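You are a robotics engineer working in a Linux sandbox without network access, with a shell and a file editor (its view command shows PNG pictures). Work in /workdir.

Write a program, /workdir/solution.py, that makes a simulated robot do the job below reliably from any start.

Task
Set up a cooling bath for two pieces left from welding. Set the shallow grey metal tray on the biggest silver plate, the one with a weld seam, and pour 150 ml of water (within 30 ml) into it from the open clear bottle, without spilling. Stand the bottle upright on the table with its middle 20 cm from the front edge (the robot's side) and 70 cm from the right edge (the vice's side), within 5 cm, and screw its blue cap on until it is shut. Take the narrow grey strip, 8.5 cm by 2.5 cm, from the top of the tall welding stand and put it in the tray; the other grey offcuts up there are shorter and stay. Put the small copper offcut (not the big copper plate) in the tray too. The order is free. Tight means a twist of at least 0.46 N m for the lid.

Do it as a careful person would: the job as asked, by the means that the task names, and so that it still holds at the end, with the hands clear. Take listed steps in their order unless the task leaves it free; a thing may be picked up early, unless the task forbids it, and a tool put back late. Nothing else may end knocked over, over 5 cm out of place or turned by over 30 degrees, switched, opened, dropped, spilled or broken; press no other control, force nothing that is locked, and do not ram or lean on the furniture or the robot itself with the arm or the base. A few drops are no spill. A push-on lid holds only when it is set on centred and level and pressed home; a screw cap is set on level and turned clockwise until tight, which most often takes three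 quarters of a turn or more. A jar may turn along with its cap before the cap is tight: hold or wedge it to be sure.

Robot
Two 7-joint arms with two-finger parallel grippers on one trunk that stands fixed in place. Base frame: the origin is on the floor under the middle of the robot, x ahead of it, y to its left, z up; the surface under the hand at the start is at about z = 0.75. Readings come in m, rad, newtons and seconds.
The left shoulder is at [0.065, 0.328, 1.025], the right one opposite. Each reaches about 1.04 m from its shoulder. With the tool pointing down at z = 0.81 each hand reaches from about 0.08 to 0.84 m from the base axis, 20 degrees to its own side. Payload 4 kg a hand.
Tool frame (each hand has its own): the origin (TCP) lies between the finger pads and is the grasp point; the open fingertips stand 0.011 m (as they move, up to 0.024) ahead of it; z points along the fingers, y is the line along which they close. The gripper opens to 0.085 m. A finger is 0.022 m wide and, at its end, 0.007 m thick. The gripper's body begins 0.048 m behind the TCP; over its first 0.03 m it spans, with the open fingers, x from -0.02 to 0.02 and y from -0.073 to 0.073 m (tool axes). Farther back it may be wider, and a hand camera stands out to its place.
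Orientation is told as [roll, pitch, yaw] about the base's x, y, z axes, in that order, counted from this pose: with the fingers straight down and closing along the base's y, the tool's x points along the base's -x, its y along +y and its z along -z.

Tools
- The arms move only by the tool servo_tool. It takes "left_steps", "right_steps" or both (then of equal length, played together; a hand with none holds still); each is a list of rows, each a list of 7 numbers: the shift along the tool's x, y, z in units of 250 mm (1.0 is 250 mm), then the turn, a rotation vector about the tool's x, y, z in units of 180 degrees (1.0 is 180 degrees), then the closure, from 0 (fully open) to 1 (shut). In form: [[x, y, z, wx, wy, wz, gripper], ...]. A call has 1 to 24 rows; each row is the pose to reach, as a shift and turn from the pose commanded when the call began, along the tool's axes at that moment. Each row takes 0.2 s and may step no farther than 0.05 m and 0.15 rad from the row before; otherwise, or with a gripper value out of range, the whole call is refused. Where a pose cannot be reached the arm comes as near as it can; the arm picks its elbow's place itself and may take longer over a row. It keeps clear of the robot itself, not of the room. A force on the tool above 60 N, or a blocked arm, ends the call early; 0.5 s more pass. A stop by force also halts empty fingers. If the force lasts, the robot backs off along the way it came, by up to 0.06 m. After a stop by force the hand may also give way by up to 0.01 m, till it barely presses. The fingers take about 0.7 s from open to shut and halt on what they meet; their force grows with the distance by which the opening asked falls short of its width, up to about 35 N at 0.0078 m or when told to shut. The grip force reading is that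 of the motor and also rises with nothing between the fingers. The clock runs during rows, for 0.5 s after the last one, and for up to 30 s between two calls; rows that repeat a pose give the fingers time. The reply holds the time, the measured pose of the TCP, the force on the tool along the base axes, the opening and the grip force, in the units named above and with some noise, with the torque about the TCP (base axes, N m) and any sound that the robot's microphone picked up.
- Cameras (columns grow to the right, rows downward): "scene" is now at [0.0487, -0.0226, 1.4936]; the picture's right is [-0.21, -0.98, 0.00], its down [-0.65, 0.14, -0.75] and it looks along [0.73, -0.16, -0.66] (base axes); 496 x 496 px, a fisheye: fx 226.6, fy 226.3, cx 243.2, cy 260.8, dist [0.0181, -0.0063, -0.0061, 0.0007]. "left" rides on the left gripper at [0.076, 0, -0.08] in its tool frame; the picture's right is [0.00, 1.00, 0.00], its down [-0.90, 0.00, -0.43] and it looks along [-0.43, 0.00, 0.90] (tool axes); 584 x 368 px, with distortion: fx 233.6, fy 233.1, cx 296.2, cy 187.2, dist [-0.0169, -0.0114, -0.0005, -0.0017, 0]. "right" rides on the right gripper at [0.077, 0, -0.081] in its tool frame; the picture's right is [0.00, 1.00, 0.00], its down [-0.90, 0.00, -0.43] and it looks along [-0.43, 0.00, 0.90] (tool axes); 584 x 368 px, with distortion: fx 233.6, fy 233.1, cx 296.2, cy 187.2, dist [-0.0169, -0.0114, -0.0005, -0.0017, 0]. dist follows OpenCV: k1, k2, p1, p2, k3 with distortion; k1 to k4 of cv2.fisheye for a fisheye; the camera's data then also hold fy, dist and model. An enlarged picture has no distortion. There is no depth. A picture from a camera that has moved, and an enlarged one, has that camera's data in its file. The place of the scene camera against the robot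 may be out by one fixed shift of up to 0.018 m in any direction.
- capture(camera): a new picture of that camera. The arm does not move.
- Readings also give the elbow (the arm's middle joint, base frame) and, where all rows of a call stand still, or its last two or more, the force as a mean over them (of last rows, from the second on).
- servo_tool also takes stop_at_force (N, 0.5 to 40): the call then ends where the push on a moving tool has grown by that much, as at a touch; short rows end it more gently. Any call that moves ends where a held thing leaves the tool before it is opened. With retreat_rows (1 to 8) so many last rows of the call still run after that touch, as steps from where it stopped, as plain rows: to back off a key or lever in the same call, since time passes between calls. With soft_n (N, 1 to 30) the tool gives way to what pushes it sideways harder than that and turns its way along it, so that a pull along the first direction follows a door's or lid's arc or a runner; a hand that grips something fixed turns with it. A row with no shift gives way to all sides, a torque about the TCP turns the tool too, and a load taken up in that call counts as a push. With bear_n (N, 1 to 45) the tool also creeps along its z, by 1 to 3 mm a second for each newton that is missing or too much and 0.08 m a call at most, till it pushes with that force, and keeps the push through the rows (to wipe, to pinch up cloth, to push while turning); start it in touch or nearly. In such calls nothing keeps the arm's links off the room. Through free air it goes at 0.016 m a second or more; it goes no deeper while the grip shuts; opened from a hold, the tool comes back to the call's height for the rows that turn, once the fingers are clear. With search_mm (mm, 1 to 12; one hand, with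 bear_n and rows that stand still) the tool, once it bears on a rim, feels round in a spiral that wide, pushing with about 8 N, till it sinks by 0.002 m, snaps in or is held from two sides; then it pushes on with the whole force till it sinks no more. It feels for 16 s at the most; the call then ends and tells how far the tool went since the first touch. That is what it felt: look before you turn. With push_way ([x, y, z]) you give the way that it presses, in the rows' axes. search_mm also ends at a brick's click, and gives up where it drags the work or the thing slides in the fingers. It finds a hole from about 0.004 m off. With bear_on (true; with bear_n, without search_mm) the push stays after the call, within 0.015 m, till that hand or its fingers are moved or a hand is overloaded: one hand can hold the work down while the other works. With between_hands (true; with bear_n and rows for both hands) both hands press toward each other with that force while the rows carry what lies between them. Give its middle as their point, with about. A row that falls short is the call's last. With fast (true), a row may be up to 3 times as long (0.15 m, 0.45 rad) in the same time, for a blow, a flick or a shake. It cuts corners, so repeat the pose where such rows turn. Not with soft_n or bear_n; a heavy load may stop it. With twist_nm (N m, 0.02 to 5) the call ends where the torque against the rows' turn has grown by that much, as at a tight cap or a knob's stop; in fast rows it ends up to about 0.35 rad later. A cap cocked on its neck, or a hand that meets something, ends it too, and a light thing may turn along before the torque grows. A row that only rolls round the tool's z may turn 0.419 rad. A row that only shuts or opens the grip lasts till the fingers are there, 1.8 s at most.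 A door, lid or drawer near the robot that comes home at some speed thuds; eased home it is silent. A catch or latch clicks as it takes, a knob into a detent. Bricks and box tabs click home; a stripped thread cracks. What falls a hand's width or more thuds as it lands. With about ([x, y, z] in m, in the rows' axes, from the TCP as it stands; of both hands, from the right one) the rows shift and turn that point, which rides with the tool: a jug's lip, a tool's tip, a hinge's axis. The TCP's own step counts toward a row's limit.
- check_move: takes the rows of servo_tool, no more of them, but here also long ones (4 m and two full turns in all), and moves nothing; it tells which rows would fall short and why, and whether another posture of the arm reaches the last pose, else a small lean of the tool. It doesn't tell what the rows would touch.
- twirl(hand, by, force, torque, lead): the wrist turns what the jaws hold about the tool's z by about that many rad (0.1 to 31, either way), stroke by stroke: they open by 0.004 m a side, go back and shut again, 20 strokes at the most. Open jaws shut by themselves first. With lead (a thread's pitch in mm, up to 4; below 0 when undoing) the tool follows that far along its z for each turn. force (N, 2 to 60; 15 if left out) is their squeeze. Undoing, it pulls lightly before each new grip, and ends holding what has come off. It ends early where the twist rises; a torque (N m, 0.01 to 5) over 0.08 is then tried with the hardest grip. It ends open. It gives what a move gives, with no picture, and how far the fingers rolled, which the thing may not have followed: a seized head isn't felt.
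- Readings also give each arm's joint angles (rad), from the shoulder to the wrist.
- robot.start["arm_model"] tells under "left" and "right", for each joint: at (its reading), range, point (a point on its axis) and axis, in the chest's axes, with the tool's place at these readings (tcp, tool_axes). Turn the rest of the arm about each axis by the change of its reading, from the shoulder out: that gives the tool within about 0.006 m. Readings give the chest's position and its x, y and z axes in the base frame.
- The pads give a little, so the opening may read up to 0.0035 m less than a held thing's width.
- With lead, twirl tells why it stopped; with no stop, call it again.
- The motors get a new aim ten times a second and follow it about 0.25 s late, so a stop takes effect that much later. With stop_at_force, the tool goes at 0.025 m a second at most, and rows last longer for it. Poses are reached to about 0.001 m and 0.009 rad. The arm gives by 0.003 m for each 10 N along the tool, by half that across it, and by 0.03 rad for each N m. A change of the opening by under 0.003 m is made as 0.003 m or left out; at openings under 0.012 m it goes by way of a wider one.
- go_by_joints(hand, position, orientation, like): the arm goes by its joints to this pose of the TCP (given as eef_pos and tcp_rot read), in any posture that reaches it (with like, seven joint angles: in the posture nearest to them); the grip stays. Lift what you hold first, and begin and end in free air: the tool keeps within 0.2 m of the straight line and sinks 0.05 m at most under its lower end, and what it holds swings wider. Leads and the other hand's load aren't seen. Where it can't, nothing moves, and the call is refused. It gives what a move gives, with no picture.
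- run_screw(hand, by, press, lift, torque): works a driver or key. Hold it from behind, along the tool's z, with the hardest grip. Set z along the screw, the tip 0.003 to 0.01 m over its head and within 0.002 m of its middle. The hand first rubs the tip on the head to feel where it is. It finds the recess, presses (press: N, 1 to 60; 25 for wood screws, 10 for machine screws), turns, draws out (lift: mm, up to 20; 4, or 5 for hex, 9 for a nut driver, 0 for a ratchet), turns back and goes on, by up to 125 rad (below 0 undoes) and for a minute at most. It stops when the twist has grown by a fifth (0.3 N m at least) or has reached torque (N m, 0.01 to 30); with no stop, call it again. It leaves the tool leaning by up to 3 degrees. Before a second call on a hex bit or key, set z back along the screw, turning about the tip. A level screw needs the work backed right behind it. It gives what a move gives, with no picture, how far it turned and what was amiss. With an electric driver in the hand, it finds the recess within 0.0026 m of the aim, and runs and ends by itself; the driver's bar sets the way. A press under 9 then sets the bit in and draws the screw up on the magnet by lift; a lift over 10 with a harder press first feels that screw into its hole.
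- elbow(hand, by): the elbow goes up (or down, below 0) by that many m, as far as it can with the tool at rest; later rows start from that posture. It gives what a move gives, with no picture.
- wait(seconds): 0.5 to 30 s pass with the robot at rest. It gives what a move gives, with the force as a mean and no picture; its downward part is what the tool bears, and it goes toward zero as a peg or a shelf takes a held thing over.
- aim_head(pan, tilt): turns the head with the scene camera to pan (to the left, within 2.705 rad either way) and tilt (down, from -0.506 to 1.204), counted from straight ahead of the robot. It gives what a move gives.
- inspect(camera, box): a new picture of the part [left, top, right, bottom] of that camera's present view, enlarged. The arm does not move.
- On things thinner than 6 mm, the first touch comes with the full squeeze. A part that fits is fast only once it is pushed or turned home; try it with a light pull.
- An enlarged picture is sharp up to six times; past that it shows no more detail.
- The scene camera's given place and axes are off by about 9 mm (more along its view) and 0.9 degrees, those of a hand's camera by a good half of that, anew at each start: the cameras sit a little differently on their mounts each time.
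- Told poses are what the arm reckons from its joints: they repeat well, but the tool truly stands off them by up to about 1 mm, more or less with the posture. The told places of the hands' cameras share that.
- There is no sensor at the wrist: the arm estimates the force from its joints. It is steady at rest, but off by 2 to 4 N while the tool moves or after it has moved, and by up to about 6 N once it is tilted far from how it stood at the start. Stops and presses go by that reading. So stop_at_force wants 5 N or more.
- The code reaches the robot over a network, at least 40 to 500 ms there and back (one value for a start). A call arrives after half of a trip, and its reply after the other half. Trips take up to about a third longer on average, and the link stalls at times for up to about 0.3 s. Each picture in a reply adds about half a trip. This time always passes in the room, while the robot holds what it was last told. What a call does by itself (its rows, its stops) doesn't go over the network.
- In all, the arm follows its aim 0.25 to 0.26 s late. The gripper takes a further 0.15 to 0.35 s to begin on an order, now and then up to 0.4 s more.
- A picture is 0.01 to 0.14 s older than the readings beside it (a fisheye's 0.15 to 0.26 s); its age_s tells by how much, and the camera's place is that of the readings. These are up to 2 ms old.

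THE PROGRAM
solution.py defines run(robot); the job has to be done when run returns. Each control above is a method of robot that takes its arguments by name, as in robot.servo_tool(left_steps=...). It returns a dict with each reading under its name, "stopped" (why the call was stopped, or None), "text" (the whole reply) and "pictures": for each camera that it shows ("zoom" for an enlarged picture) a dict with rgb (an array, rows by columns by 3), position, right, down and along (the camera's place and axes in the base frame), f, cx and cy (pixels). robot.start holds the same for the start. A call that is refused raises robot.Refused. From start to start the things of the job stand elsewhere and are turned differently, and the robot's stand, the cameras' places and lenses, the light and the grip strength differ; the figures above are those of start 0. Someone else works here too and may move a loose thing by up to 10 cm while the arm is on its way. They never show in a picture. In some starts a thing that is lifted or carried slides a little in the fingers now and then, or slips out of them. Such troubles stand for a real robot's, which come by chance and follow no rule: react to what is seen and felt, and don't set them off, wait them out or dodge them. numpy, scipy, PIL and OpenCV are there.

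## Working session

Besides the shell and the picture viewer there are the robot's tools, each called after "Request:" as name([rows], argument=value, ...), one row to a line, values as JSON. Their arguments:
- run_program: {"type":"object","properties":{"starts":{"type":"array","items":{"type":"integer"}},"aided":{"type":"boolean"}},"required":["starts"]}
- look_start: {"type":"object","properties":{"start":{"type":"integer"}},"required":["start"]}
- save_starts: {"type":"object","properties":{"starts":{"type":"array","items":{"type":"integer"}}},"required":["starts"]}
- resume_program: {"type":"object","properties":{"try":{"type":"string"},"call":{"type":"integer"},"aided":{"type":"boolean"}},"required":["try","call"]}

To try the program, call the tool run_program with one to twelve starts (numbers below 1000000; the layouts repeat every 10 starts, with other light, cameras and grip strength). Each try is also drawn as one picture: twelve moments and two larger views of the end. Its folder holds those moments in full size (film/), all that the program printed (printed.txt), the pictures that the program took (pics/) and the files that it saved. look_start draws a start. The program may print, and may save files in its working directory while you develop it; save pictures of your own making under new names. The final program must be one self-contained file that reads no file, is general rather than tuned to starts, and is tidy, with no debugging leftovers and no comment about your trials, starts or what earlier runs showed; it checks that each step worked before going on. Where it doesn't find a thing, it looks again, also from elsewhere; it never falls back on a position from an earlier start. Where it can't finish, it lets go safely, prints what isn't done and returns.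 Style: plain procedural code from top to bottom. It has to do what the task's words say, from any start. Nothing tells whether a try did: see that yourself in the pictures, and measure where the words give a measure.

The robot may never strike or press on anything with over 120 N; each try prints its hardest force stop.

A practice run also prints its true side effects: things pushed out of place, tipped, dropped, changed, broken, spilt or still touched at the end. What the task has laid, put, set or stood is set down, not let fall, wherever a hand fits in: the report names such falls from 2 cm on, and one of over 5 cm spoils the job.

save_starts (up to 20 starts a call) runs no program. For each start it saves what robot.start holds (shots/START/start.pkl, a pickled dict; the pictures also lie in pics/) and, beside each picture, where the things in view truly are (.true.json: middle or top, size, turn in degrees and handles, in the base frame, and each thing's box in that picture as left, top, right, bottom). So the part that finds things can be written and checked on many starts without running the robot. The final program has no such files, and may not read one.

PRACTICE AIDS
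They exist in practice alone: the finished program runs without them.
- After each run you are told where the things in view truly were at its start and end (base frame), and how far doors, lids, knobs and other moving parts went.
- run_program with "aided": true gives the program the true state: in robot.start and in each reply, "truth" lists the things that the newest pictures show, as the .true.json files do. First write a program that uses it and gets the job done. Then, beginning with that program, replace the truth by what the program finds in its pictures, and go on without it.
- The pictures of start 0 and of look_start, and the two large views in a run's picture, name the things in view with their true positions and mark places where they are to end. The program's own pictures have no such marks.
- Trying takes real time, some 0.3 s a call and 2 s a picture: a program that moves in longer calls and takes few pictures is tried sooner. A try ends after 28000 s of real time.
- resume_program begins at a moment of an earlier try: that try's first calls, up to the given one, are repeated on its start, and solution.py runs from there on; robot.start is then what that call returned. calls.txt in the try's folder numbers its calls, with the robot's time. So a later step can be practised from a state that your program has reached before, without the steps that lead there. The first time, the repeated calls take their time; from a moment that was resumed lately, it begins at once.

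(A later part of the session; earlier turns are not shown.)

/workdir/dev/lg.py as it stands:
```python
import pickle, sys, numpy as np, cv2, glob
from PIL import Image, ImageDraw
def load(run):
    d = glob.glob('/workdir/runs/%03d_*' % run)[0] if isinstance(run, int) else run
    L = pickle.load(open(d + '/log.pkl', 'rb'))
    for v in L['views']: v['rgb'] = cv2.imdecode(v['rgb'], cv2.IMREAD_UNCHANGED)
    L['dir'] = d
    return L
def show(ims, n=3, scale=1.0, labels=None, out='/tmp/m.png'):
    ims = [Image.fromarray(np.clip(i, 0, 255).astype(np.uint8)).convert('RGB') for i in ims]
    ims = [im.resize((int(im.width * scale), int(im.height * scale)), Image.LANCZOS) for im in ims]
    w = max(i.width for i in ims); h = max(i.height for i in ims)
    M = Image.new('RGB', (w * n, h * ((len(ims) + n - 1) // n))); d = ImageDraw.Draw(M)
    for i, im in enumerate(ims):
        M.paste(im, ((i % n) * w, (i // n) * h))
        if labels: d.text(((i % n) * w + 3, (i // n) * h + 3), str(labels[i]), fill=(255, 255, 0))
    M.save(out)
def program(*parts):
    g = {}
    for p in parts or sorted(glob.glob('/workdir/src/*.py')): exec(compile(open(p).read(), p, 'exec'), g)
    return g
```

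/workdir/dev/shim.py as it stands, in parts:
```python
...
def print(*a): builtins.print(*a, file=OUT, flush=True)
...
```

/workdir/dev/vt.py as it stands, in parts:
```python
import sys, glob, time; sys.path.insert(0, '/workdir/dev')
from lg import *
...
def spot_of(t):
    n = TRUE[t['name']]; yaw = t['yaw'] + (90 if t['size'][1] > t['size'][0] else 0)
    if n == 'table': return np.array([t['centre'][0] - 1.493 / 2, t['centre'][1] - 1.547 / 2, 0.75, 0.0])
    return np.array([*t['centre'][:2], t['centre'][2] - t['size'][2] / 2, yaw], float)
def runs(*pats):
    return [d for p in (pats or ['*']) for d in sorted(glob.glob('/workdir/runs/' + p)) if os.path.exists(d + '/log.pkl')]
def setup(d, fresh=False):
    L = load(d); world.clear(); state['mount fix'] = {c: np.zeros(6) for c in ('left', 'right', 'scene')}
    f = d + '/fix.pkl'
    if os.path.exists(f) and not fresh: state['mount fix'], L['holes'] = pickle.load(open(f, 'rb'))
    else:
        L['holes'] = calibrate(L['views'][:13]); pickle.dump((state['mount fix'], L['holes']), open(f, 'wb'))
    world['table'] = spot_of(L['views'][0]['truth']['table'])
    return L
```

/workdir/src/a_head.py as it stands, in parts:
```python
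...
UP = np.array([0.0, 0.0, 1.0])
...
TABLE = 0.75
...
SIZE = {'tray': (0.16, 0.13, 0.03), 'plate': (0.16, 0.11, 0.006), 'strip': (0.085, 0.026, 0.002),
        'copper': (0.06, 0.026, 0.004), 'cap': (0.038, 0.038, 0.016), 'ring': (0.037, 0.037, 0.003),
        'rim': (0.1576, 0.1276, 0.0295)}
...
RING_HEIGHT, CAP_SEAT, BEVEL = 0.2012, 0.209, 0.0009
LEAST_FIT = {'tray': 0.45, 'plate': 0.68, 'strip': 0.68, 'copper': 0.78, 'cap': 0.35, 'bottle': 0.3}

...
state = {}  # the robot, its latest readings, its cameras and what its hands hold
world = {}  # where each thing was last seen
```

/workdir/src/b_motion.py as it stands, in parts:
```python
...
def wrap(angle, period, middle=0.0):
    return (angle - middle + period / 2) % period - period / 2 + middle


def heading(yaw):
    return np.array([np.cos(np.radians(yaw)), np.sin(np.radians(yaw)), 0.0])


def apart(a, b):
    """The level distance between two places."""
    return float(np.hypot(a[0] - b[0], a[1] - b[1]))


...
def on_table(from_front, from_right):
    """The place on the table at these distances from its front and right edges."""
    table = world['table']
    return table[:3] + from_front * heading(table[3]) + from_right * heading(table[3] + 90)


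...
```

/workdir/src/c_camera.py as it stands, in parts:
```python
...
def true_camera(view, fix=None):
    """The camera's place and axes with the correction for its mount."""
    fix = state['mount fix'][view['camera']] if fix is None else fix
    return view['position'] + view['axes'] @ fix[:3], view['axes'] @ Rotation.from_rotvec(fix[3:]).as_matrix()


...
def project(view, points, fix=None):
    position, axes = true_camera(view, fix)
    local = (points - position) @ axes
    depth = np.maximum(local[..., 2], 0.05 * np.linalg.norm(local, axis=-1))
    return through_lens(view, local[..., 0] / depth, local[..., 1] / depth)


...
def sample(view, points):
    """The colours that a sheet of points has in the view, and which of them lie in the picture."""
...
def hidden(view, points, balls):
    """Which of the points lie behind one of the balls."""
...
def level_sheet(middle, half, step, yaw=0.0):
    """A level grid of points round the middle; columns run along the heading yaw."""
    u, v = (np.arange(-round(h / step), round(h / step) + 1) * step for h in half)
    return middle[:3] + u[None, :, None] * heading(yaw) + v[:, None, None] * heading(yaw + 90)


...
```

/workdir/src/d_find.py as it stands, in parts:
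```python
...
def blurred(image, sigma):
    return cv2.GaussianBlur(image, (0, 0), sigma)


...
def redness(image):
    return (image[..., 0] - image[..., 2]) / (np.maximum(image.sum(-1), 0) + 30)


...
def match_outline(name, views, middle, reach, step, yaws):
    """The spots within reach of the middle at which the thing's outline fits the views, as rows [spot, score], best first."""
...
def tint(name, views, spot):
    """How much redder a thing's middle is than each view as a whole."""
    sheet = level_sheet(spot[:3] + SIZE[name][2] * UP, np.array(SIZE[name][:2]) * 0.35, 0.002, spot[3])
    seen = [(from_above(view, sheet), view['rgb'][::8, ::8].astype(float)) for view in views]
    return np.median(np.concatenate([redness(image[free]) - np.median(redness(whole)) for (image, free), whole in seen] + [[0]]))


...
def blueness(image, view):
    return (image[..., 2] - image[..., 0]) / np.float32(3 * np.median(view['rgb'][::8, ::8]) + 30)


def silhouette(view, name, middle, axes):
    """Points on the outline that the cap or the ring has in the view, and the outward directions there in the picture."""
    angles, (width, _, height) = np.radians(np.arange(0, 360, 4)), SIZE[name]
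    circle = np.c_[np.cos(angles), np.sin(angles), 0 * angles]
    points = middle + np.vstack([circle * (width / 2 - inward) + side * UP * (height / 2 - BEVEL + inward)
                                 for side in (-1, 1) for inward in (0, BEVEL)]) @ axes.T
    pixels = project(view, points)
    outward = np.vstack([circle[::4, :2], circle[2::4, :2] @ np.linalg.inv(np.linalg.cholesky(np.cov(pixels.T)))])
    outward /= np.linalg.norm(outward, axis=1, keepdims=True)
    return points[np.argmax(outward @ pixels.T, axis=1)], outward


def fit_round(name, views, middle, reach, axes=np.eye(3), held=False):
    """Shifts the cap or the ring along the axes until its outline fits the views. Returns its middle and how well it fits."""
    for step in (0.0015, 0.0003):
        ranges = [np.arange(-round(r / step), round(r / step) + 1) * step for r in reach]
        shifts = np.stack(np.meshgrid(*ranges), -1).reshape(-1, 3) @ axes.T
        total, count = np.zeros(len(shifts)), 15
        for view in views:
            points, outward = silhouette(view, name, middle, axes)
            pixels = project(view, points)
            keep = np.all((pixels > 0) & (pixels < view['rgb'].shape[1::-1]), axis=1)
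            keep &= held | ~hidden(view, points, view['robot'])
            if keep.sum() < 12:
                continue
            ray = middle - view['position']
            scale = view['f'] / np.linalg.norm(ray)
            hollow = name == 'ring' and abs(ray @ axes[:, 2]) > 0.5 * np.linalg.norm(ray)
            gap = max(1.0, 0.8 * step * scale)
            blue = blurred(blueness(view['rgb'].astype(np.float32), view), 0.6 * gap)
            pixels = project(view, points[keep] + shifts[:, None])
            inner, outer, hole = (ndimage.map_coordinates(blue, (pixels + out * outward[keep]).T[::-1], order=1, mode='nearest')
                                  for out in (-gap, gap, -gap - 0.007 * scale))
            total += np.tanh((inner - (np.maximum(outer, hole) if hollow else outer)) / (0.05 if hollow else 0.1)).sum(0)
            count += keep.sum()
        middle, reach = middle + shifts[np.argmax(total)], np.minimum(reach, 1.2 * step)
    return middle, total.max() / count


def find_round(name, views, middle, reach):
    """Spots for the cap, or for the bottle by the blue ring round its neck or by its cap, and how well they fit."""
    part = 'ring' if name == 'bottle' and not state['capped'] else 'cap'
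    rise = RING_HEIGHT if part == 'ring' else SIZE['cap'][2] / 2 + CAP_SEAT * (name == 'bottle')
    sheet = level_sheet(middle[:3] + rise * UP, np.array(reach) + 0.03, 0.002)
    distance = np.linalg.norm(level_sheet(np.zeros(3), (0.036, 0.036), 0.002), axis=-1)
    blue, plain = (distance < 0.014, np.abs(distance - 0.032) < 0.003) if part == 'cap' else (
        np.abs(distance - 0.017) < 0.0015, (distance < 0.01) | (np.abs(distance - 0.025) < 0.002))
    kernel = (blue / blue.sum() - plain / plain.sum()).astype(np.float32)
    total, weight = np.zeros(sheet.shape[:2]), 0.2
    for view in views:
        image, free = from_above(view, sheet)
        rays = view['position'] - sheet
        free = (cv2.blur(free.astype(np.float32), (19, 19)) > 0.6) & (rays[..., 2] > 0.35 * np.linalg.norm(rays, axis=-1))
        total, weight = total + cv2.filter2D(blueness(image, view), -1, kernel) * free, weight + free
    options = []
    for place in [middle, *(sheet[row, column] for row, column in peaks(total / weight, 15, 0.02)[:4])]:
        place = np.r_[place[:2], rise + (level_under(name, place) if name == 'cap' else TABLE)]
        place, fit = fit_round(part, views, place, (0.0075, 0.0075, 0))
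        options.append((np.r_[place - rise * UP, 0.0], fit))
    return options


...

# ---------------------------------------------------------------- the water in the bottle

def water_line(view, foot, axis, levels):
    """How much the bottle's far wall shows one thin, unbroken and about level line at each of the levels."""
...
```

```bash
cd /workdir && export OMP_NUM_THREADS=1 && python - <<'E'
s=open('dev/vt.py').read()
s=s.replace("    return L\n","    state['first views'] = L['views'][:13]; state['capped'] = False\n    return L\n")
open('dev/vt.py','w').write(s)
E
cat > dev/vfind.py <<'E'
import sys; sys.path.insert(0,'/workdir/dev')
from vt import *
np.set_printoptions(linewidth=220,suppress=True,precision=2)
names=sys.argv[1].split(',')
def job(d):
    L=setup(d); out=[]
    for i,f in enumerate(L['finds']):
        if f['name'] not in names or 'world' not in f: continue
        V=[L['views'][k] for k in f['views']]; world.clear(); world.update(f['world']); state['capped']=f.get('capped',False)
        if 'fix' in f: state['mount fix']=f['fix']
        elif f['name']=='bottle' and len(V)==2: V=[[v for v in L['views'][:f['views'][0]] if v['camera']=='scene'][-1]]+V
        tt=V[-1]['truth'].get(f['name'])
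        if tt is None or 5<tt['tilt']<175: continue
        tr=spot_of(tt); t=time.time()
        middle, reach = (np.r_[on_table(0.27, 0.8), 0], (0.27, 0.52)) if f['near'] is None else (f['near'], (0.125, 0.125))
        D=(find_round if f['name'] in ('cap','bottle') else find_flat)(f['name'],V,middle,reach)
        s,fit=max(D,key=lambda o:o[1],default=(None,0)); s=s if fit>LEAST_FIT[f['name']] else None
        good=max([x[1] for x in D if apart(x[0],tr)<.008],default=0); bad=max([x[1] for x in D if apart(x[0],tr)>=.015],default=0)
        e=np.full(4,np.nan) if s is None else np.r_[(s-tr)[:3]*1000,wrap(s[3]-tr[3],180)*(f['name'] not in ('cap','bottle'))]
        kind=f['name']+':'+('all' if f['near'] is None else ''.join(v['camera'][0].replace('l','h').replace('r','h') for v in V)+('^' if tr[2]>1 else '+' if tr[2]>.7515 else ''))+'c'*state['capped']
        out.append((kind,d.split('/')[-1],i,good,bad,e,time.time()-t))
    return out
from multiprocessing import Pool
with Pool(2) as p: R=sum(p.map(job,runs(*sys.argv[2:]),1),[])
for kind in sorted({r[0] for r in R}):
    S=[r for r in R if r[0]==kind]; E=np.array([r[5] for r in S]); e=np.hypot(E[:,0],E[:,1])
    print('%-12s n%3d good min %.2f med %.2f | bad max %.2f med %.2f | err med %.1f max %.1f bias %s yaw max %.1f | %.1fs'%(kind,len(S),min(r[3] for r in S),np.median([r[3] for r in S]),max(r[4] for r in S),np.median([r[4] for r in S]),np.nanmedian(e),np.nanmax(e),np.nanmedian(E[:,:2],0).round(1),np.nanmax(abs(E[:,3])),np.mean([r[6] for r in S])))
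    for r in [r for r,x in zip(S,e) if not x<(6 if kind.endswith(':s') else 3) or r[3]<r[4]+.05][:4]: print('      ',r[1],r[2],'%.2f %.2f'%r[3:5],r[5].round(1))
E
time python dev/vfind.py strip,copper,cap,bottle '010*' 2>&1 | grep -v Warn
```

```text
bottle:all   n 10 good min 0.73 med 0.81 | bad max 0.15 med -0.01 | err med 1.1 max 1.4 bias [ 0.3 -0.5] yaw max 0.0 | 0.7s
bottle:s     n 96 good min 0.00 med 0.72 | bad max 0.10 med 0.07 | err med 1.1 max 2.2 bias [ 0.3 -0.9] yaw max 0.0 | 0.0s
       010_start15 15 0.00 0.00 [nan nan nan nan]
       010_start15 21 0.00 0.03 [nan nan nan nan]
       010_start16 18 0.00 0.00 [nan nan nan nan]
       010_start16 21 0.00 0.00 [nan nan nan nan]
bottle:shh   n  9 good min 0.42 med 0.61 | bad max 0.10 med 0.07 | err med 1.1 max 2.0 bias [-0.3 -0.3] yaw max 0.0 | 0.1s
cap:all      n 10 good min 0.74 med 0.81 | bad max 0.22 med 0.19 | err med 1.4 max 2.1 bias [-0.2 -0.5] yaw max 0.0 | 0.7s
cap:hh       n  8 good min 0.62 med 0.64 | bad max 0.07 med 0.05 | err med 1.6 max 3.6 bias [-0.9 -0.2] yaw max 0.0 | 0.1s
       010_start17 40 0.71 0.07 [-0.1 -3.1  0.  -0. ]
       010_start19 43 0.64 0.03 [-3.5 -1.   0.  -0. ]
cap:s        n  8 good min 0.56 med 0.65 | bad max 0.08 med 0.07 | err med 1.5 max 2.2 bias [-0.5 -1. ] yaw max 0.0 | 0.0s
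copper:all   n 13 good min 0.86 med 0.91 | bad max 0.67 med 0.65 | err med 1.5 max 2.4 bias [ 0.5 -0.9] yaw max 1.0 | 18.7s
copper:hh    n 17 good min 0.67 med 0.91 | bad max 0.56 med 0.00 | err med 1.5 max 2.1 bias [-0.3 -0.1] yaw max 1.0 | 0.9s
       010_start16 20 0.67 0.48 [nan nan nan nan]
       010_start17 17 0.77 0.00 [nan nan nan nan]
       010_start18 17 0.75 0.56 [nan nan nan nan]
copper:hh+   n  8 good min 0.92 med 0.93 | bad max 0.51 med 0.00 | err med 1.2 max 1.8 bias [-0.2 -1. ] yaw max 0.0 | 0.9s
strip:hh+    n 10 good min 0.00 med 0.89 | bad max 0.69 med 0.63 | err med 1.5 max 2.8 bias [-0. -1.] yaw max 0.0 | 0.9s
       010_start12 31 0.00 0.58 [nan nan nan nan]
strip:hh^    n 29 good min 0.74 med 0.77 | bad max 0.66 med 0.57 | err med 1.6 max 2.9 bias [ 0.1 -1.5] yaw max 1.0 | 0.8s
real	2m45.976s
user	5m13.322s
sys	0m5.138s
```

```bash
cd /workdir && export OMP_NUM_THREADS=1 && cat > /tmp/t11.py <<'E'
import sys; sys.path.insert(0,'/workdir/dev')
from vt import *
np.set_printoptions(linewidth=220,suppress=True,precision=3)
ims=[]
for d,i in (('010_start12',31),('010_start16',20),('010_start17',17),('010_start18',17)):
    L=setup('/workdir/runs/'+d); f=L['finds'][i]; V=[L['views'][k] for k in f['views']]; world.clear(); world.update(f['world'])
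    tr=spot_of(V[-1]['truth'][f['name']]); print(d,f['name'],f['near'],tr,V[-1]['truth'][f['name']]['tilt'], world['tray'])
    print(' own', match_outline(f['name'],V,tr,(.004,.004),.0015,tr[3]+np.array([-4,0,4]))[0], 'before', match_outline(f['name'],state['first views'],tr,(.006,.006),.0015,tr[3]+np.array([-4,0,4]))[0,4], 'tint', tint(f['name'],V,tr))
    ims.append(V[0]['rgb'])
show(ims,2,.8)
E
python /tmp/t11.py
```

```text
010_start12 strip [0.665 0.408 1.16  0.   ] [  0.401   0.253   0.754 126.   ] 180 [0.373 0.271 0.75  2.   ]
 own [  0.401   0.253   0.754 126.      0.   ] before 0.0 tint 0.0
010_start16 copper [  0.263  -0.108   0.75  -88.   ] [  0.303  -0.165   0.75  269.   ] 0 [ 0.425  0.283  0.75  17.   ]
 own [  0.303  -0.165   0.75  269.      0.681] before 0.2336471676826477 tint 0.13957575061300898
010_start17 copper [ 0.276 -0.237  0.75  36.   ] [ 0.276 -0.237  0.75  36.   ] 0 [  0.39    0.253   0.75  -31.   ]
 own [ 0.275 -0.238  0.75  36.     0.778] before 0.8569482564926147 tint 0.128828114013613
010_start18 copper [  0.227  -0.166   0.75  -52.   ] [  0.259  -0.224   0.75  -55.   ] 0 [  0.316   0.179   0.75  126.   ]
 own [  0.258  -0.223   0.75  -55.      0.675] before 0.0 tint 0.14906496316345816
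```

View /tmp/m.png

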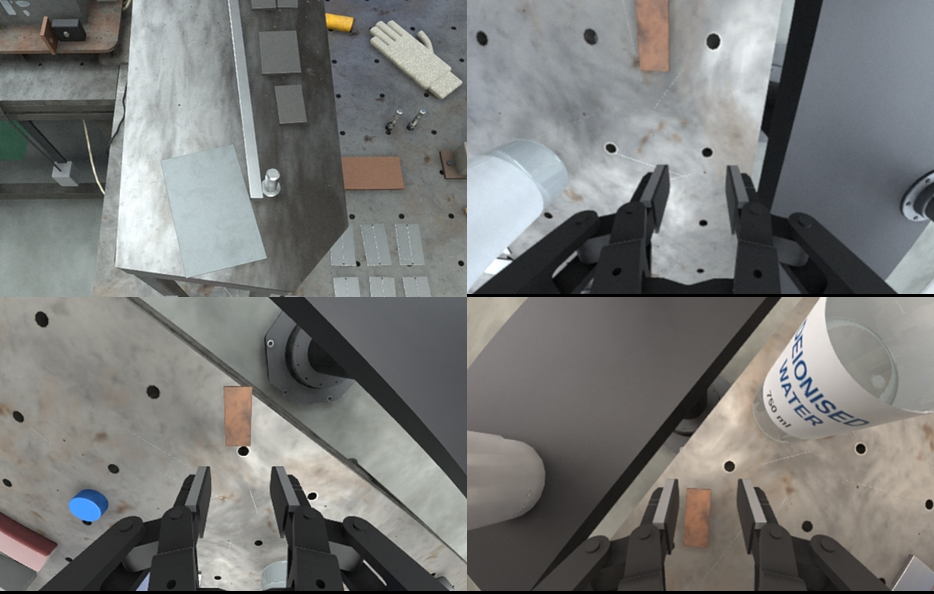

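```bash
cd /workdir && export OMP_NUM_THREADS=1 && sed -i "s/'copper': 0.78/'copper': 0.72/" src/a_head.py && cat > /tmp/t12.py <<'E'
import sys; sys.path.insert(0,'/workdir/dev')
from vt import *
np.set_printoptions(linewidth=220,suppress=True,precision=1)
for d in runs('010*'):
    L=setup(d)
    for f in L['finds']:
        if f['name']=='ring':
            t=f['truth']; c=np.array(t['centre'])+(RING_HEIGHT-.109)*UP; c[2]=TABLE+RING_HEIGHT
            R=[fit_round('ring',[L['views'][k]],c+[.003,-.002,0],(.0075,.0075,0)) for k in f['views']]
            print(d[-2:],'ring tilt',t['tilt'],[((r[0]-c)[:2]*1000,round(r[1],2)) for r in R])
        if f['name'] in('held bottle','tilted'):
            v=L['views'][f['views'][0]]; P,A=v['tool']['left']; t=v['truth']['bottle']
            ax=A@np.array([np.sin(np.radians(81)),0,-np.cos(np.radians(81))])
            c=np.array(t['centre'])+(RING_HEIGHT-.109)*ax; grip=RING_HEIGHT-(c-P)@ax
            if grip>.105:
                axes=np.c_[np.cross(A[:,1],ax),A[:,1],ax]
                r,fit=fit_round('ring',[v],c+.01*ax,(.012,.003,.02),axes,held=True)
                print('   ',d[-2:],f['name'],'grip %.3f tilt %d'%(grip,t['tilt']),(r-c)@axes*1000,'%.2f'%fit, v['id'])
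E
python /tmp/t12.py
```

```text
11 ring tilt 0 [(array([ 2.4, -1.1]), np.float64(0.59)), (array([ 0.6, -1.1]), np.float64(0.58))]
12 ring tilt 2 [(array([1.2, 1.3]), np.float64(0.55)), (array([0.6, 0.4]), np.float64(0.52))]
13 ring tilt 3 [(array([ -5.4, -11.3]), np.float64(-0.08)), (array([-1.5,  4.9]), np.float64(0.55))]
    14 held bottle grip 0.111 tilt 0 [-10.2  -4.8  -8.9] 0.07 51
    14 held bottle grip 0.111 tilt 0 [-10.2  -4.8  -8.9] 0.04 52
    14 held bottle grip 0.111 tilt 0 [-13.8  -4.5 -10.1] 0.02 53
    14 tilted grip 0.110 tilt 87 [-10.5  -3.9 -10.4] 0.03 58
    14 held bottle grip 0.111 tilt 0 [-10.8  -3.   -8. ] 0.02 59
    14 tilted grip 0.115 tilt 90 [-10.2  -3.9  -8.6] 0.02 64
    14 held bottle grip 0.117 tilt 2 [-10.2  -1.2 -11. ] 0.02 65
    14 held bottle grip 0.116 tilt 1 [-13.2  -1.2 -11.3] 0.02 71
14 ring tilt 1 [(array([1.2, 2.2]), np.float64(0.59)), (array([0.3, 2.5]), np.float64(0.58))]
15 ring tilt 0 [(array([ 0.9, -0.5]), np.float64(0.59)), (array([-0.6, -1.1]), np.float64(0.57))]
16 ring tilt 0 [(array([ 0.9, -1.1]), np.float64(0.55)), (array([-1.2, -1.4]), np.float64(0.55))]
17 ring tilt 0 [(array([ 1.2, -1.7]), np.float64(0.58)), (array([-0.9, -2.6]), np.float64(0.57))]
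    19 held bottle grip 0.111 tilt 5 [-10.2  -1.2 -11.3] 0.01 72
    19 held bottle grip 0.111 tilt 5 [-13.8  -3.3  -8.3] 0.01 73
19 ring tilt 5 [(array([ -6. , -11.3]), np.float64(-0.09)), (array([-2.1,  6.4]), np.float64(0.55))]
```

```bash
cd /workdir && export OMP_NUM_THREADS=1 && cat > /tmp/t13.py <<'E'
import sys; sys.path.insert(0,'/workdir/dev')
from vt import *
ims=[]
for d,k in (('14',65),('14',64),('19',72)):
    L=setup('/workdir/runs/010_start'+d); v=L['views'][k]; P,A=v['tool']['left']; t=v['truth']['bottle']
    ax=A@np.array([np.sin(np.radians(81)),0,-np.cos(np.radians(81))]); c=np.array(t['centre'])+(RING_HEIGHT-.109)*ax
    axes=np.c_[np.cross(A[:,1],ax),A[:,1],ax]
    pts,out=silhouette(v,'ring',c,axes); px=project(v,pts)
    im=cv2.resize(v['rgb'][:110,150:450],None,fx=3,fy=3,interpolation=cv2.INTER_CUBIC)
    for p in (px-[150,0]+.5)*3: cv2.circle(im,(int(p[0]),int(p[1])),2,(255,0,0),-1)
    ims.append(im)
show(ims,1,1)
E
python /tmp/t13.py
```

```text
(no output)
```

View /tmp/m.png

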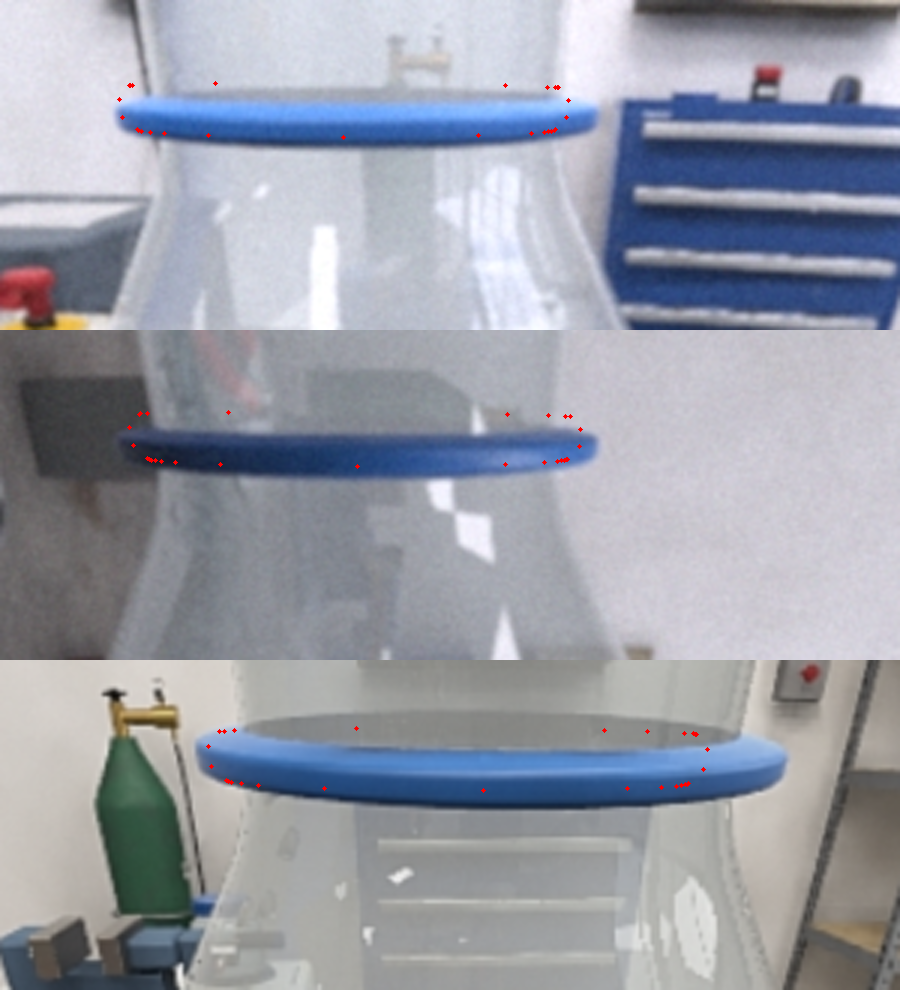

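```bash
cd /workdir && export OMP_NUM_THREADS=1 && sed -i 's/c+.01\*ax,(.012,.003,.02)/c-.006*ax,(.015,.003,.02)/; s/runs(.010\*.)/runs("010_start14","010_start19")/' /tmp/t12.py && time python /tmp/t12.py
```

```text
    14 held bottle grip 0.111 tilt 0 [-4.8 -0.3  0.9] 0.21 51
    14 held bottle grip 0.111 tilt 0 [-6.3 -0.6  0.9] 0.22 52
    14 held bottle grip 0.111 tilt 0 [-2.4 -0.3 -0.6] 0.22 53
    14 tilted grip 0.110 tilt 87 [-13.8   3.6   0. ] 0.28 58
    14 held bottle grip 0.111 tilt 0 [-1.5 -0.6 -0.6] 0.23 59
    14 tilted grip 0.115 tilt 90 [-14.4   3.9  -1.5] 0.34 64
    14 held bottle grip 0.117 tilt 2 [-9.  -3.3 -0.9] 0.41 65
    14 held bottle grip 0.116 tilt 1 [-9.  -3.9 -1.5] 0.37 71
14 ring tilt 1 [(array([1.2, 2.2]), np.float64(0.59)), (array([0.3, 2.5]), np.float64(0.58))]
    19 held bottle grip 0.111 tilt 5 [ 8.7  1.8 -0. ] 0.38 72
    19 held bottle grip 0.111 tilt 5 [ 8.4  2.1 -0. ] 0.38 73
19 ring tilt 5 [(array([ -6. , -11.3]), np.float64(-0.09)), (array([-2.1,  6.4]), np.float64(0.55))]
real	0m2.012s
user	0m1.813s
sys	0m0.197s
```

```bash
cd /workdir && export OMP_NUM_THREADS=1 && python - <<'E'
p='src/d_find.py'; s=open(p).read()
old=s[s.index("            keep = np.all((pixels > 0)"):s.index("            scale = view['f']")]
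new="""            ray = middle - view['position']
            keep = (points - middle) @ ray < 0.0005 if held else ~hidden(view, points, view['robot'])
            keep &= np.all((pixels > 0) & (pixels < view['rgb'].shape[1::-1]), axis=1)
            if keep.sum() < 12:
                continue
"""
s=s.replace(old,new)
open(p,'w').write(s)
E
python /tmp/t12.py
```

```text
    14 held bottle grip 0.111 tilt 0 [-6.3  0.   0.9] 0.23 51
    14 held bottle grip 0.111 tilt 0 [-6.3 -0.6  0.6] 0.22 52
    14 held bottle grip 0.111 tilt 0 [-2.4 -0.3 -0.6] 0.23 53
    14 tilted grip 0.110 tilt 87 [-13.8   3.6   0. ] 0.29 58
    14 held bottle grip 0.111 tilt 0 [-1.5 -0.6 -0.6] 0.23 59
    14 tilted grip 0.115 tilt 90 [-14.4   3.9  -1.5] 0.33 64
    14 held bottle grip 0.117 tilt 2 [ 1.2  1.8 -0.6] 0.35 65
    14 held bottle grip 0.116 tilt 1 [-9.  -3.9 -1.5] 0.36 71
14 ring tilt 1 [(array([1.2, 2.2]), np.float64(0.59)), (array([0.3, 2.5]), np.float64(0.58))]
    19 held bottle grip 0.111 tilt 5 [ 8.7  1.8 -0. ] 0.38 72
    19 held bottle grip 0.111 tilt 5 [ 8.4  2.1 -0. ] 0.38 73
19 ring tilt 5 [(array([ -6. , -11.3]), np.float64(-0.09)), (array([-2.1,  6.4]), np.float64(0.55))]
```

```bash
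cd /workdir && export OMP_NUM_THREADS=1 && sed -i 's/    for step in (0.0015, 0.0003):/    for step in (0.0006 if held else 0.0015, 0.0003):/' src/d_find.py && python /tmp/t12.py && cat > /tmp/t13.py <<'E'
import sys; sys.path.insert(0,'/workdir/dev')
from vt import *
ims=[]
for d,k in (('14',65),('14',64),('19',72)):
    L=setup('/workdir/runs/010_start'+d); v=L['views'][k]; P,A=v['tool']['left']; t=v['truth']['bottle']
    ax=A@np.array([np.sin(np.radians(81)),0,-np.cos(np.radians(81))]); c=np.array(t['centre'])+(RING_HEIGHT-.109)*ax
    axes=np.c_[np.cross(A[:,1],ax),A[:,1],ax]
    c,fit=fit_round('ring',[v],c-.006*ax,(.015,.003,.02),axes,held=True)
    pts,out=silhouette(v,'ring',c,axes); px=project(v,pts); keep=(pts-c)@(c-v['position'])<.0005
    im=cv2.resize(v['rgb'][:70,150:450],None,fx=3,fy=3,interpolation=cv2.INTER_CUBIC)
    for p,o in zip((px[keep]-[150,0]+.5)*3,out[keep]): cv2.line(im,(int(p[0]),int(p[1])),(int(p[0]+8*o[0]),int(p[1]+8*o[1])),(255,0,0),1)
    ims.append(im); print(keep.sum())
show(ims,1,1)
E
python /tmp/t13.py
```

```text
    14 held bottle grip 0.111 tilt 0 [-11.4   0.6   1.2] 0.24 51
    14 held bottle grip 0.111 tilt 0 [-13.2   0.    1.2] 0.23 52
    14 held bottle grip 0.111 tilt 0 [-11.4   0.6   1.2] 0.25 53
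    14 tilted grip 0.110 tilt 87 [-11.1   3.3  -0.3] 0.27 58
    14 held bottle grip 0.111 tilt 0 [-14.4  -2.4   1.5] 0.22 59
    14 tilted grip 0.115 tilt 90 [-10.8   3.3  -1.2] 0.32 64
    14 held bottle grip 0.117 tilt 2 [-5.4 -2.1 -0.9] 0.40 65
    14 held bottle grip 0.116 tilt 1 [-15.6  -2.4  -1.8] 0.37 71
14 ring tilt 1 [(array([1.2, 2.2]), np.float64(0.59)), (array([0.3, 2.5]), np.float64(0.58))]
    19 held bottle grip 0.111 tilt 5 [ 8.7  1.8 -0. ] 0.38 72
    19 held bottle grip 0.111 tilt 5 [8.4 2.1 0. ] 0.38 73
19 ring tilt 5 [(array([ -6. , -11.3]), np.float64(-0.09)), (array([-2.1,  6.4]), np.float64(0.55))]
43
43
45
```

View /tmp/m.png

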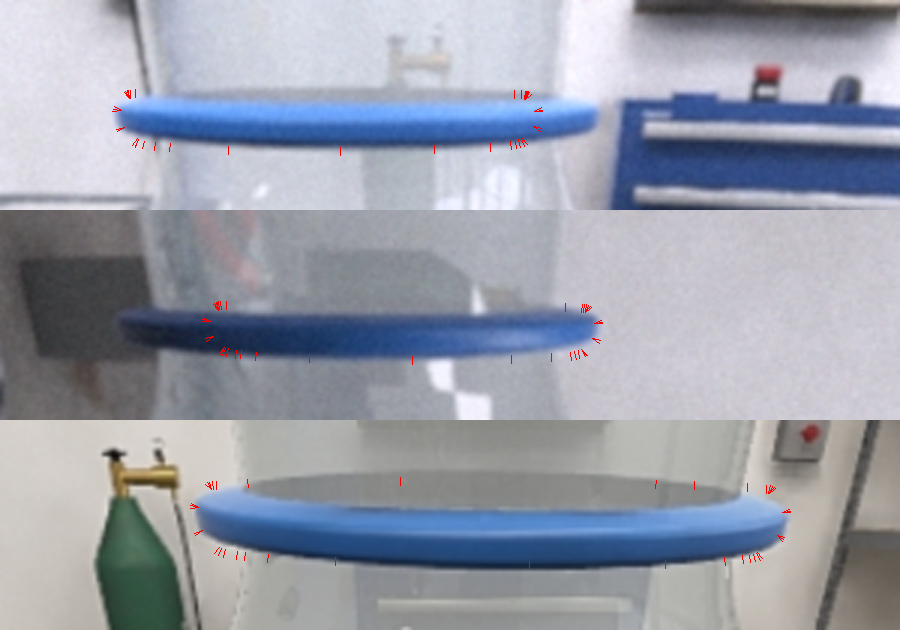

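```bash
cd /workdir && export OMP_NUM_THREADS=1 && python - <<'E'
p='src/d_find.py'; s=open(p).read()
a,b=s.index('def silhouette('),s.index('def find_round(')
s=s[:a]+'''def silhouette(view, name, middle):
    """Points on the outline that the cap or the ring has in the view, and the outward directions there in the picture."""
    circle, (width, _, height) = np.array([heading(yaw) for yaw in range(0, 360, 4)]), SIZE[name]
    points = middle + np.vstack([circle * (width / 2 - inward) + side * UP * (height / 2 - BEVEL + inward)
                                 for side in (-1, 1) for inward in (0, BEVEL)])
    outward = circle[::2, :2]
    return points[np.argmax(outward @ project(view, points).T, axis=1)], outward


def fit_round(name, views, middle):
    """Shifts the cap or the ring level until its outline fits the views. Returns its middle and how well it fits."""
    for reach, step in ((0.0075, 0.0015), (0.0018, 0.0003)):
        shifts = level_sheet(np.zeros(3), (reach, reach), step).reshape(-1, 3)
        total, count = np.zeros(len(shifts)), 15
        for view in views:
            points, outward = silhouette(view, name, middle)
            pixels = project(view, points)
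            keep = np.all((pixels > 0) & (pixels < view['rgb'].shape[1::-1]), axis=1) & ~hidden(view, points, view['robot'])
            if keep.sum() < 12:
                continue
            ray = middle - view['position']
            scale = view['f'] / np.linalg.norm(ray)
            hollow = name == 'ring' and abs(ray[2]) > 0.5 * np.linalg.norm(ray)
            gap = max(1.0, 0.8 * step * scale)
            blue = blurred(blueness(view['rgb'].astype(np.float32), view), 0.6 * gap)
            pixels = project(view, points[keep] + shifts[:, None])
            inner, outer, hole = (ndimage.map_coordinates(blue, (pixels + out * outward[keep]).T[::-1], order=1, mode='nearest')
                                  for out in (-gap, gap, -gap - 0.007 * scale))
            total += np.tanh((inner - (np.maximum(outer, hole) if hollow else outer)) / (0.05 if hollow else 0.1)).sum(0)
            count += keep.sum()
        middle = middle + shifts[np.argmax(total)]
    return middle, total.max() / count


'''+s[b:]
s=s.replace("fit_round(part, views, place, (0.0075, 0.0075, 0))","fit_round(part, views, place)")
s=s.replace('''# ---------------------------------------------------------------- the water in the bottle

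''','''# ---------------------------------------------------------------- the bottle in the hand

def find_ring_edge_on(view, middle, axis):
    """The middle of the ring, which shows from the side as a thin blue band near this place, or None."""
    eye, radius, step = true_camera(view)[0], SIZE['ring'][0] / 2, 0.00025
    side = np.cross(middle - eye, axis)
    distance = np.linalg.norm(side)
    side /= distance
    sheet = middle + step * (np.arange(-220, 60)[:, None, None] * axis + np.arange(-120, 121)[:, None] * side)
    image, inside = sample(view, sheet)
    blue = blurred(-redness(image), 1.5)
    band = (blue - np.maximum(np.roll(blue, 18, 0), np.roll(blue, -18, 0))) * inside
    strength = ndimage.uniform_filter1d(np.median(band[:, 80:161], axis=1), 9)
    row = 20 + strength[20:-30].argmax()
    present = np.sign(band[row - 6:row + 30].max(0) - 0.35 * strength[row])
    left, right = (np.cumsum(present[120::way]).argmax() for way in (-1, 1))
    far = radius / np.sin(np.arctan2((left + right + 1) * step / 2, distance))
    if strength[row] < 0.04 or abs(far - distance) > 0.02:
        return None
    front = eye + (sheet[row, 120 + (right - left) // 2] - eye) * (far - radius) / distance
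    return front + radius * np.cross(axis, side)


''')
open(p,'w').write(s)
E
cat > /tmp/t12.py <<'E'
import sys; sys.path.insert(0,'/workdir/dev')
from vt import *
np.set_printoptions(linewidth=220,suppress=True,precision=1)
for d in runs('010*'):
    L=setup(d)
    for f in L['finds']:
        if f['name']=='ring':
            t=f['truth']; c=np.array(t['centre'])+(RING_HEIGHT-.109)*UP; c[2]=TABLE+RING_HEIGHT
            R=[fit_round('ring',[L['views'][k]],c+[.003,-.002,0]) for k in f['views']]
            print(d[-2:],'ring tilt',t['tilt'],[((r[0]-c)[:2]*1000,round(float(r[1]),2)) for r in R])
        if f['name'] in('held bottle','tilted'):
            v=L['views'][f['views'][0]]; P,A=v['tool']['left']; t=v['truth']['bottle']
            ax=A@np.array([np.sin(np.radians(81)),0,-np.cos(np.radians(81))])
            c=np.array(t['centre'])+(RING_HEIGHT-.109)*ax; grip=RING_HEIGHT-(c-P)@ax
            axes=np.c_[np.cross(A[:,1],ax),A[:,1],ax]
            r=find_ring_edge_on(v,c,ax)
            if r is not None or grip>.105: print('   ',d[-2:],f['name'],'grip %.3f tilt %d'%(grip,t['tilt']),None if r is None else (r-c)@axes*1000, v['id'])
E
python /tmp/t12.py
```

```text
11 ring tilt 0 [(array([ 2.4, -1.1]), 0.59), (array([ 0.6, -1.1]), 0.58)]
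12 ring tilt 2 [(array([1.2, 1.3]), 0.55), (array([0.6, 0.4]), 0.52)]
13 ring tilt 3 [(array([ -6. , -11.3]), -0.08), (array([-1.5,  4.9]), 0.55)]
    14 held bottle grip 0.111 tilt 0 [ 0.4  1.2 -0.9] 51
    14 held bottle grip 0.111 tilt 0 [ 1.8  0.7 -1.2] 52
    14 held bottle grip 0.111 tilt 0 [ 2.6  1.  -0.8] 53
    14 tilted grip 0.110 tilt 87 [ 1.3  1.  -1. ] 58
    14 held bottle grip 0.111 tilt 0 [ 2.6  0.8 -0.8] 59
    14 tilted grip 0.115 tilt 90 [ 3.9  0.7 -0.9] 64
    14 held bottle grip 0.117 tilt 2 [ 5.4  1.4 -0.6] 65
    14 held bottle grip 0.116 tilt 1 [ 8.5  2.4 -1.2] 71
14 ring tilt 1 [(array([1.2, 2.2]), 0.59), (array([0.3, 2.5]), 0.58)]
15 ring tilt 0 [(array([ 0.9, -0.5]), 0.59), (array([-0.6, -1.1]), 0.57)]
16 ring tilt 0 [(array([ 0.9, -1.1]), 0.55), (array([-1.2, -1.4]), 0.55)]
17 ring tilt 0 [(array([ 1.2, -1.7]), 0.58), (array([-0.9, -2.6]), 0.57)]
    19 held bottle grip 0.111 tilt 5 [ 9.3  1.4 -0.8] 72
    19 held bottle grip 0.111 tilt 5 [ 9.3  1.6 -0.8] 73
19 ring tilt 5 [(array([ -5.4, -11.3]), -0.09), (array([-2.1,  6.4]), 0.55)]
```

```bash
cd /workdir && export OMP_NUM_THREADS=1 && cat > /tmp/t14.py <<'E'
import sys; sys.path.insert(0,'/workdir/dev')
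from vt import *
levels=np.arange(0.03,.128,.0004)
for d in runs('010*'):
    L=setup(d); o=[]
    for f in L['finds']:
        if f['name']=='tilted':
            v=L['views'][f['views'][0]]; P,A=v['tool']['left']; ax=A@np.array([np.sin(np.radians(81)),0,-np.cos(np.radians(81))])
            o.append('tilt asked %.1f read %.2f truth %s ->'%(f['end'],np.degrees(np.arccos(ax[2])),v['truth']['bottle']['tilt']))
        if f['name']=='level':
            V=[L['views'][k] for k in f['views'][1:]]
            P,A=V[0]['tool']['left']; c=(np.array(V[0]['truth']['bottle']['centre'])-P)@A; ax=UP@A; S=[]
            for v in V:
                P,A=v['tool']['left']; axis=A@ax; S.append(water_line(v,P+A@c-.109*axis,axis,levels))
            T=np.exp(np.log(ndimage.gaussian_filter1d(ndimage.maximum_filter1d(np.array(S),7,axis=1),2,axis=1)+1e-3).mean(0)); o.append('L %.1f (t%d) |'%(levels[T.argmax()]*1000,V[0]['truth']['bottle']['tilt']))
    if o: print(d[-2:],*o)
E
python /tmp/t14.py
```

```text
11 L 96.8 (t0) | tilt asked 86.5 read 86.61 truth 87 -> L 75.2 (t0) | tilt asked 90.0 read 90.08 truth 90 -> L 54.8 (t0) |
12 L 94.4 (t1) | tilt asked 86.5 read 86.48 truth 86 -> L 79.6 (t2) | tilt asked 90.0 read 90.00 truth 90 -> L 60.8 (t2) |
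13 L 108.8 (t0) | tilt asked 86.5 read 86.24 truth 86 -> L 79.2 (t1) | tilt asked 90.0 read 89.87 truth 90 -> L 62.0 (t3) |
14 L 85.6 (t0) | tilt asked 86.5 read 86.66 truth 87 -> L 75.2 (t0) | tilt asked 90.0 read 89.78 truth 90 -> L 60.4 (t2) |
15 L 86.0 (t0) | tilt asked 86.5 read 86.37 truth 87 -> L 78.4 (t1) | tilt asked 90.0 read 89.72 truth 90 -> L 59.2 (t1) |
16 L 109.2 (t1) | tilt asked 86.5 read 86.61 truth 87 -> L 78.0 (t0) | tilt asked 90.0 read 90.19 truth 90 -> L 56.8 (t1) |
17 L 78.8 (t1) | tilt asked 86.5 read 86.24 truth 86 -> L 80.0 (t0) | tilt asked 90.0 read 90.42 truth 90 -> L 59.2 (t0) |
19 L 80.8 (t2) | tilt asked 86.5 read 86.45 truth 86 -> L 78.4 (t2) | tilt asked 90.0 read 89.79 truth 90 -> L 61.2 (t3) |
```

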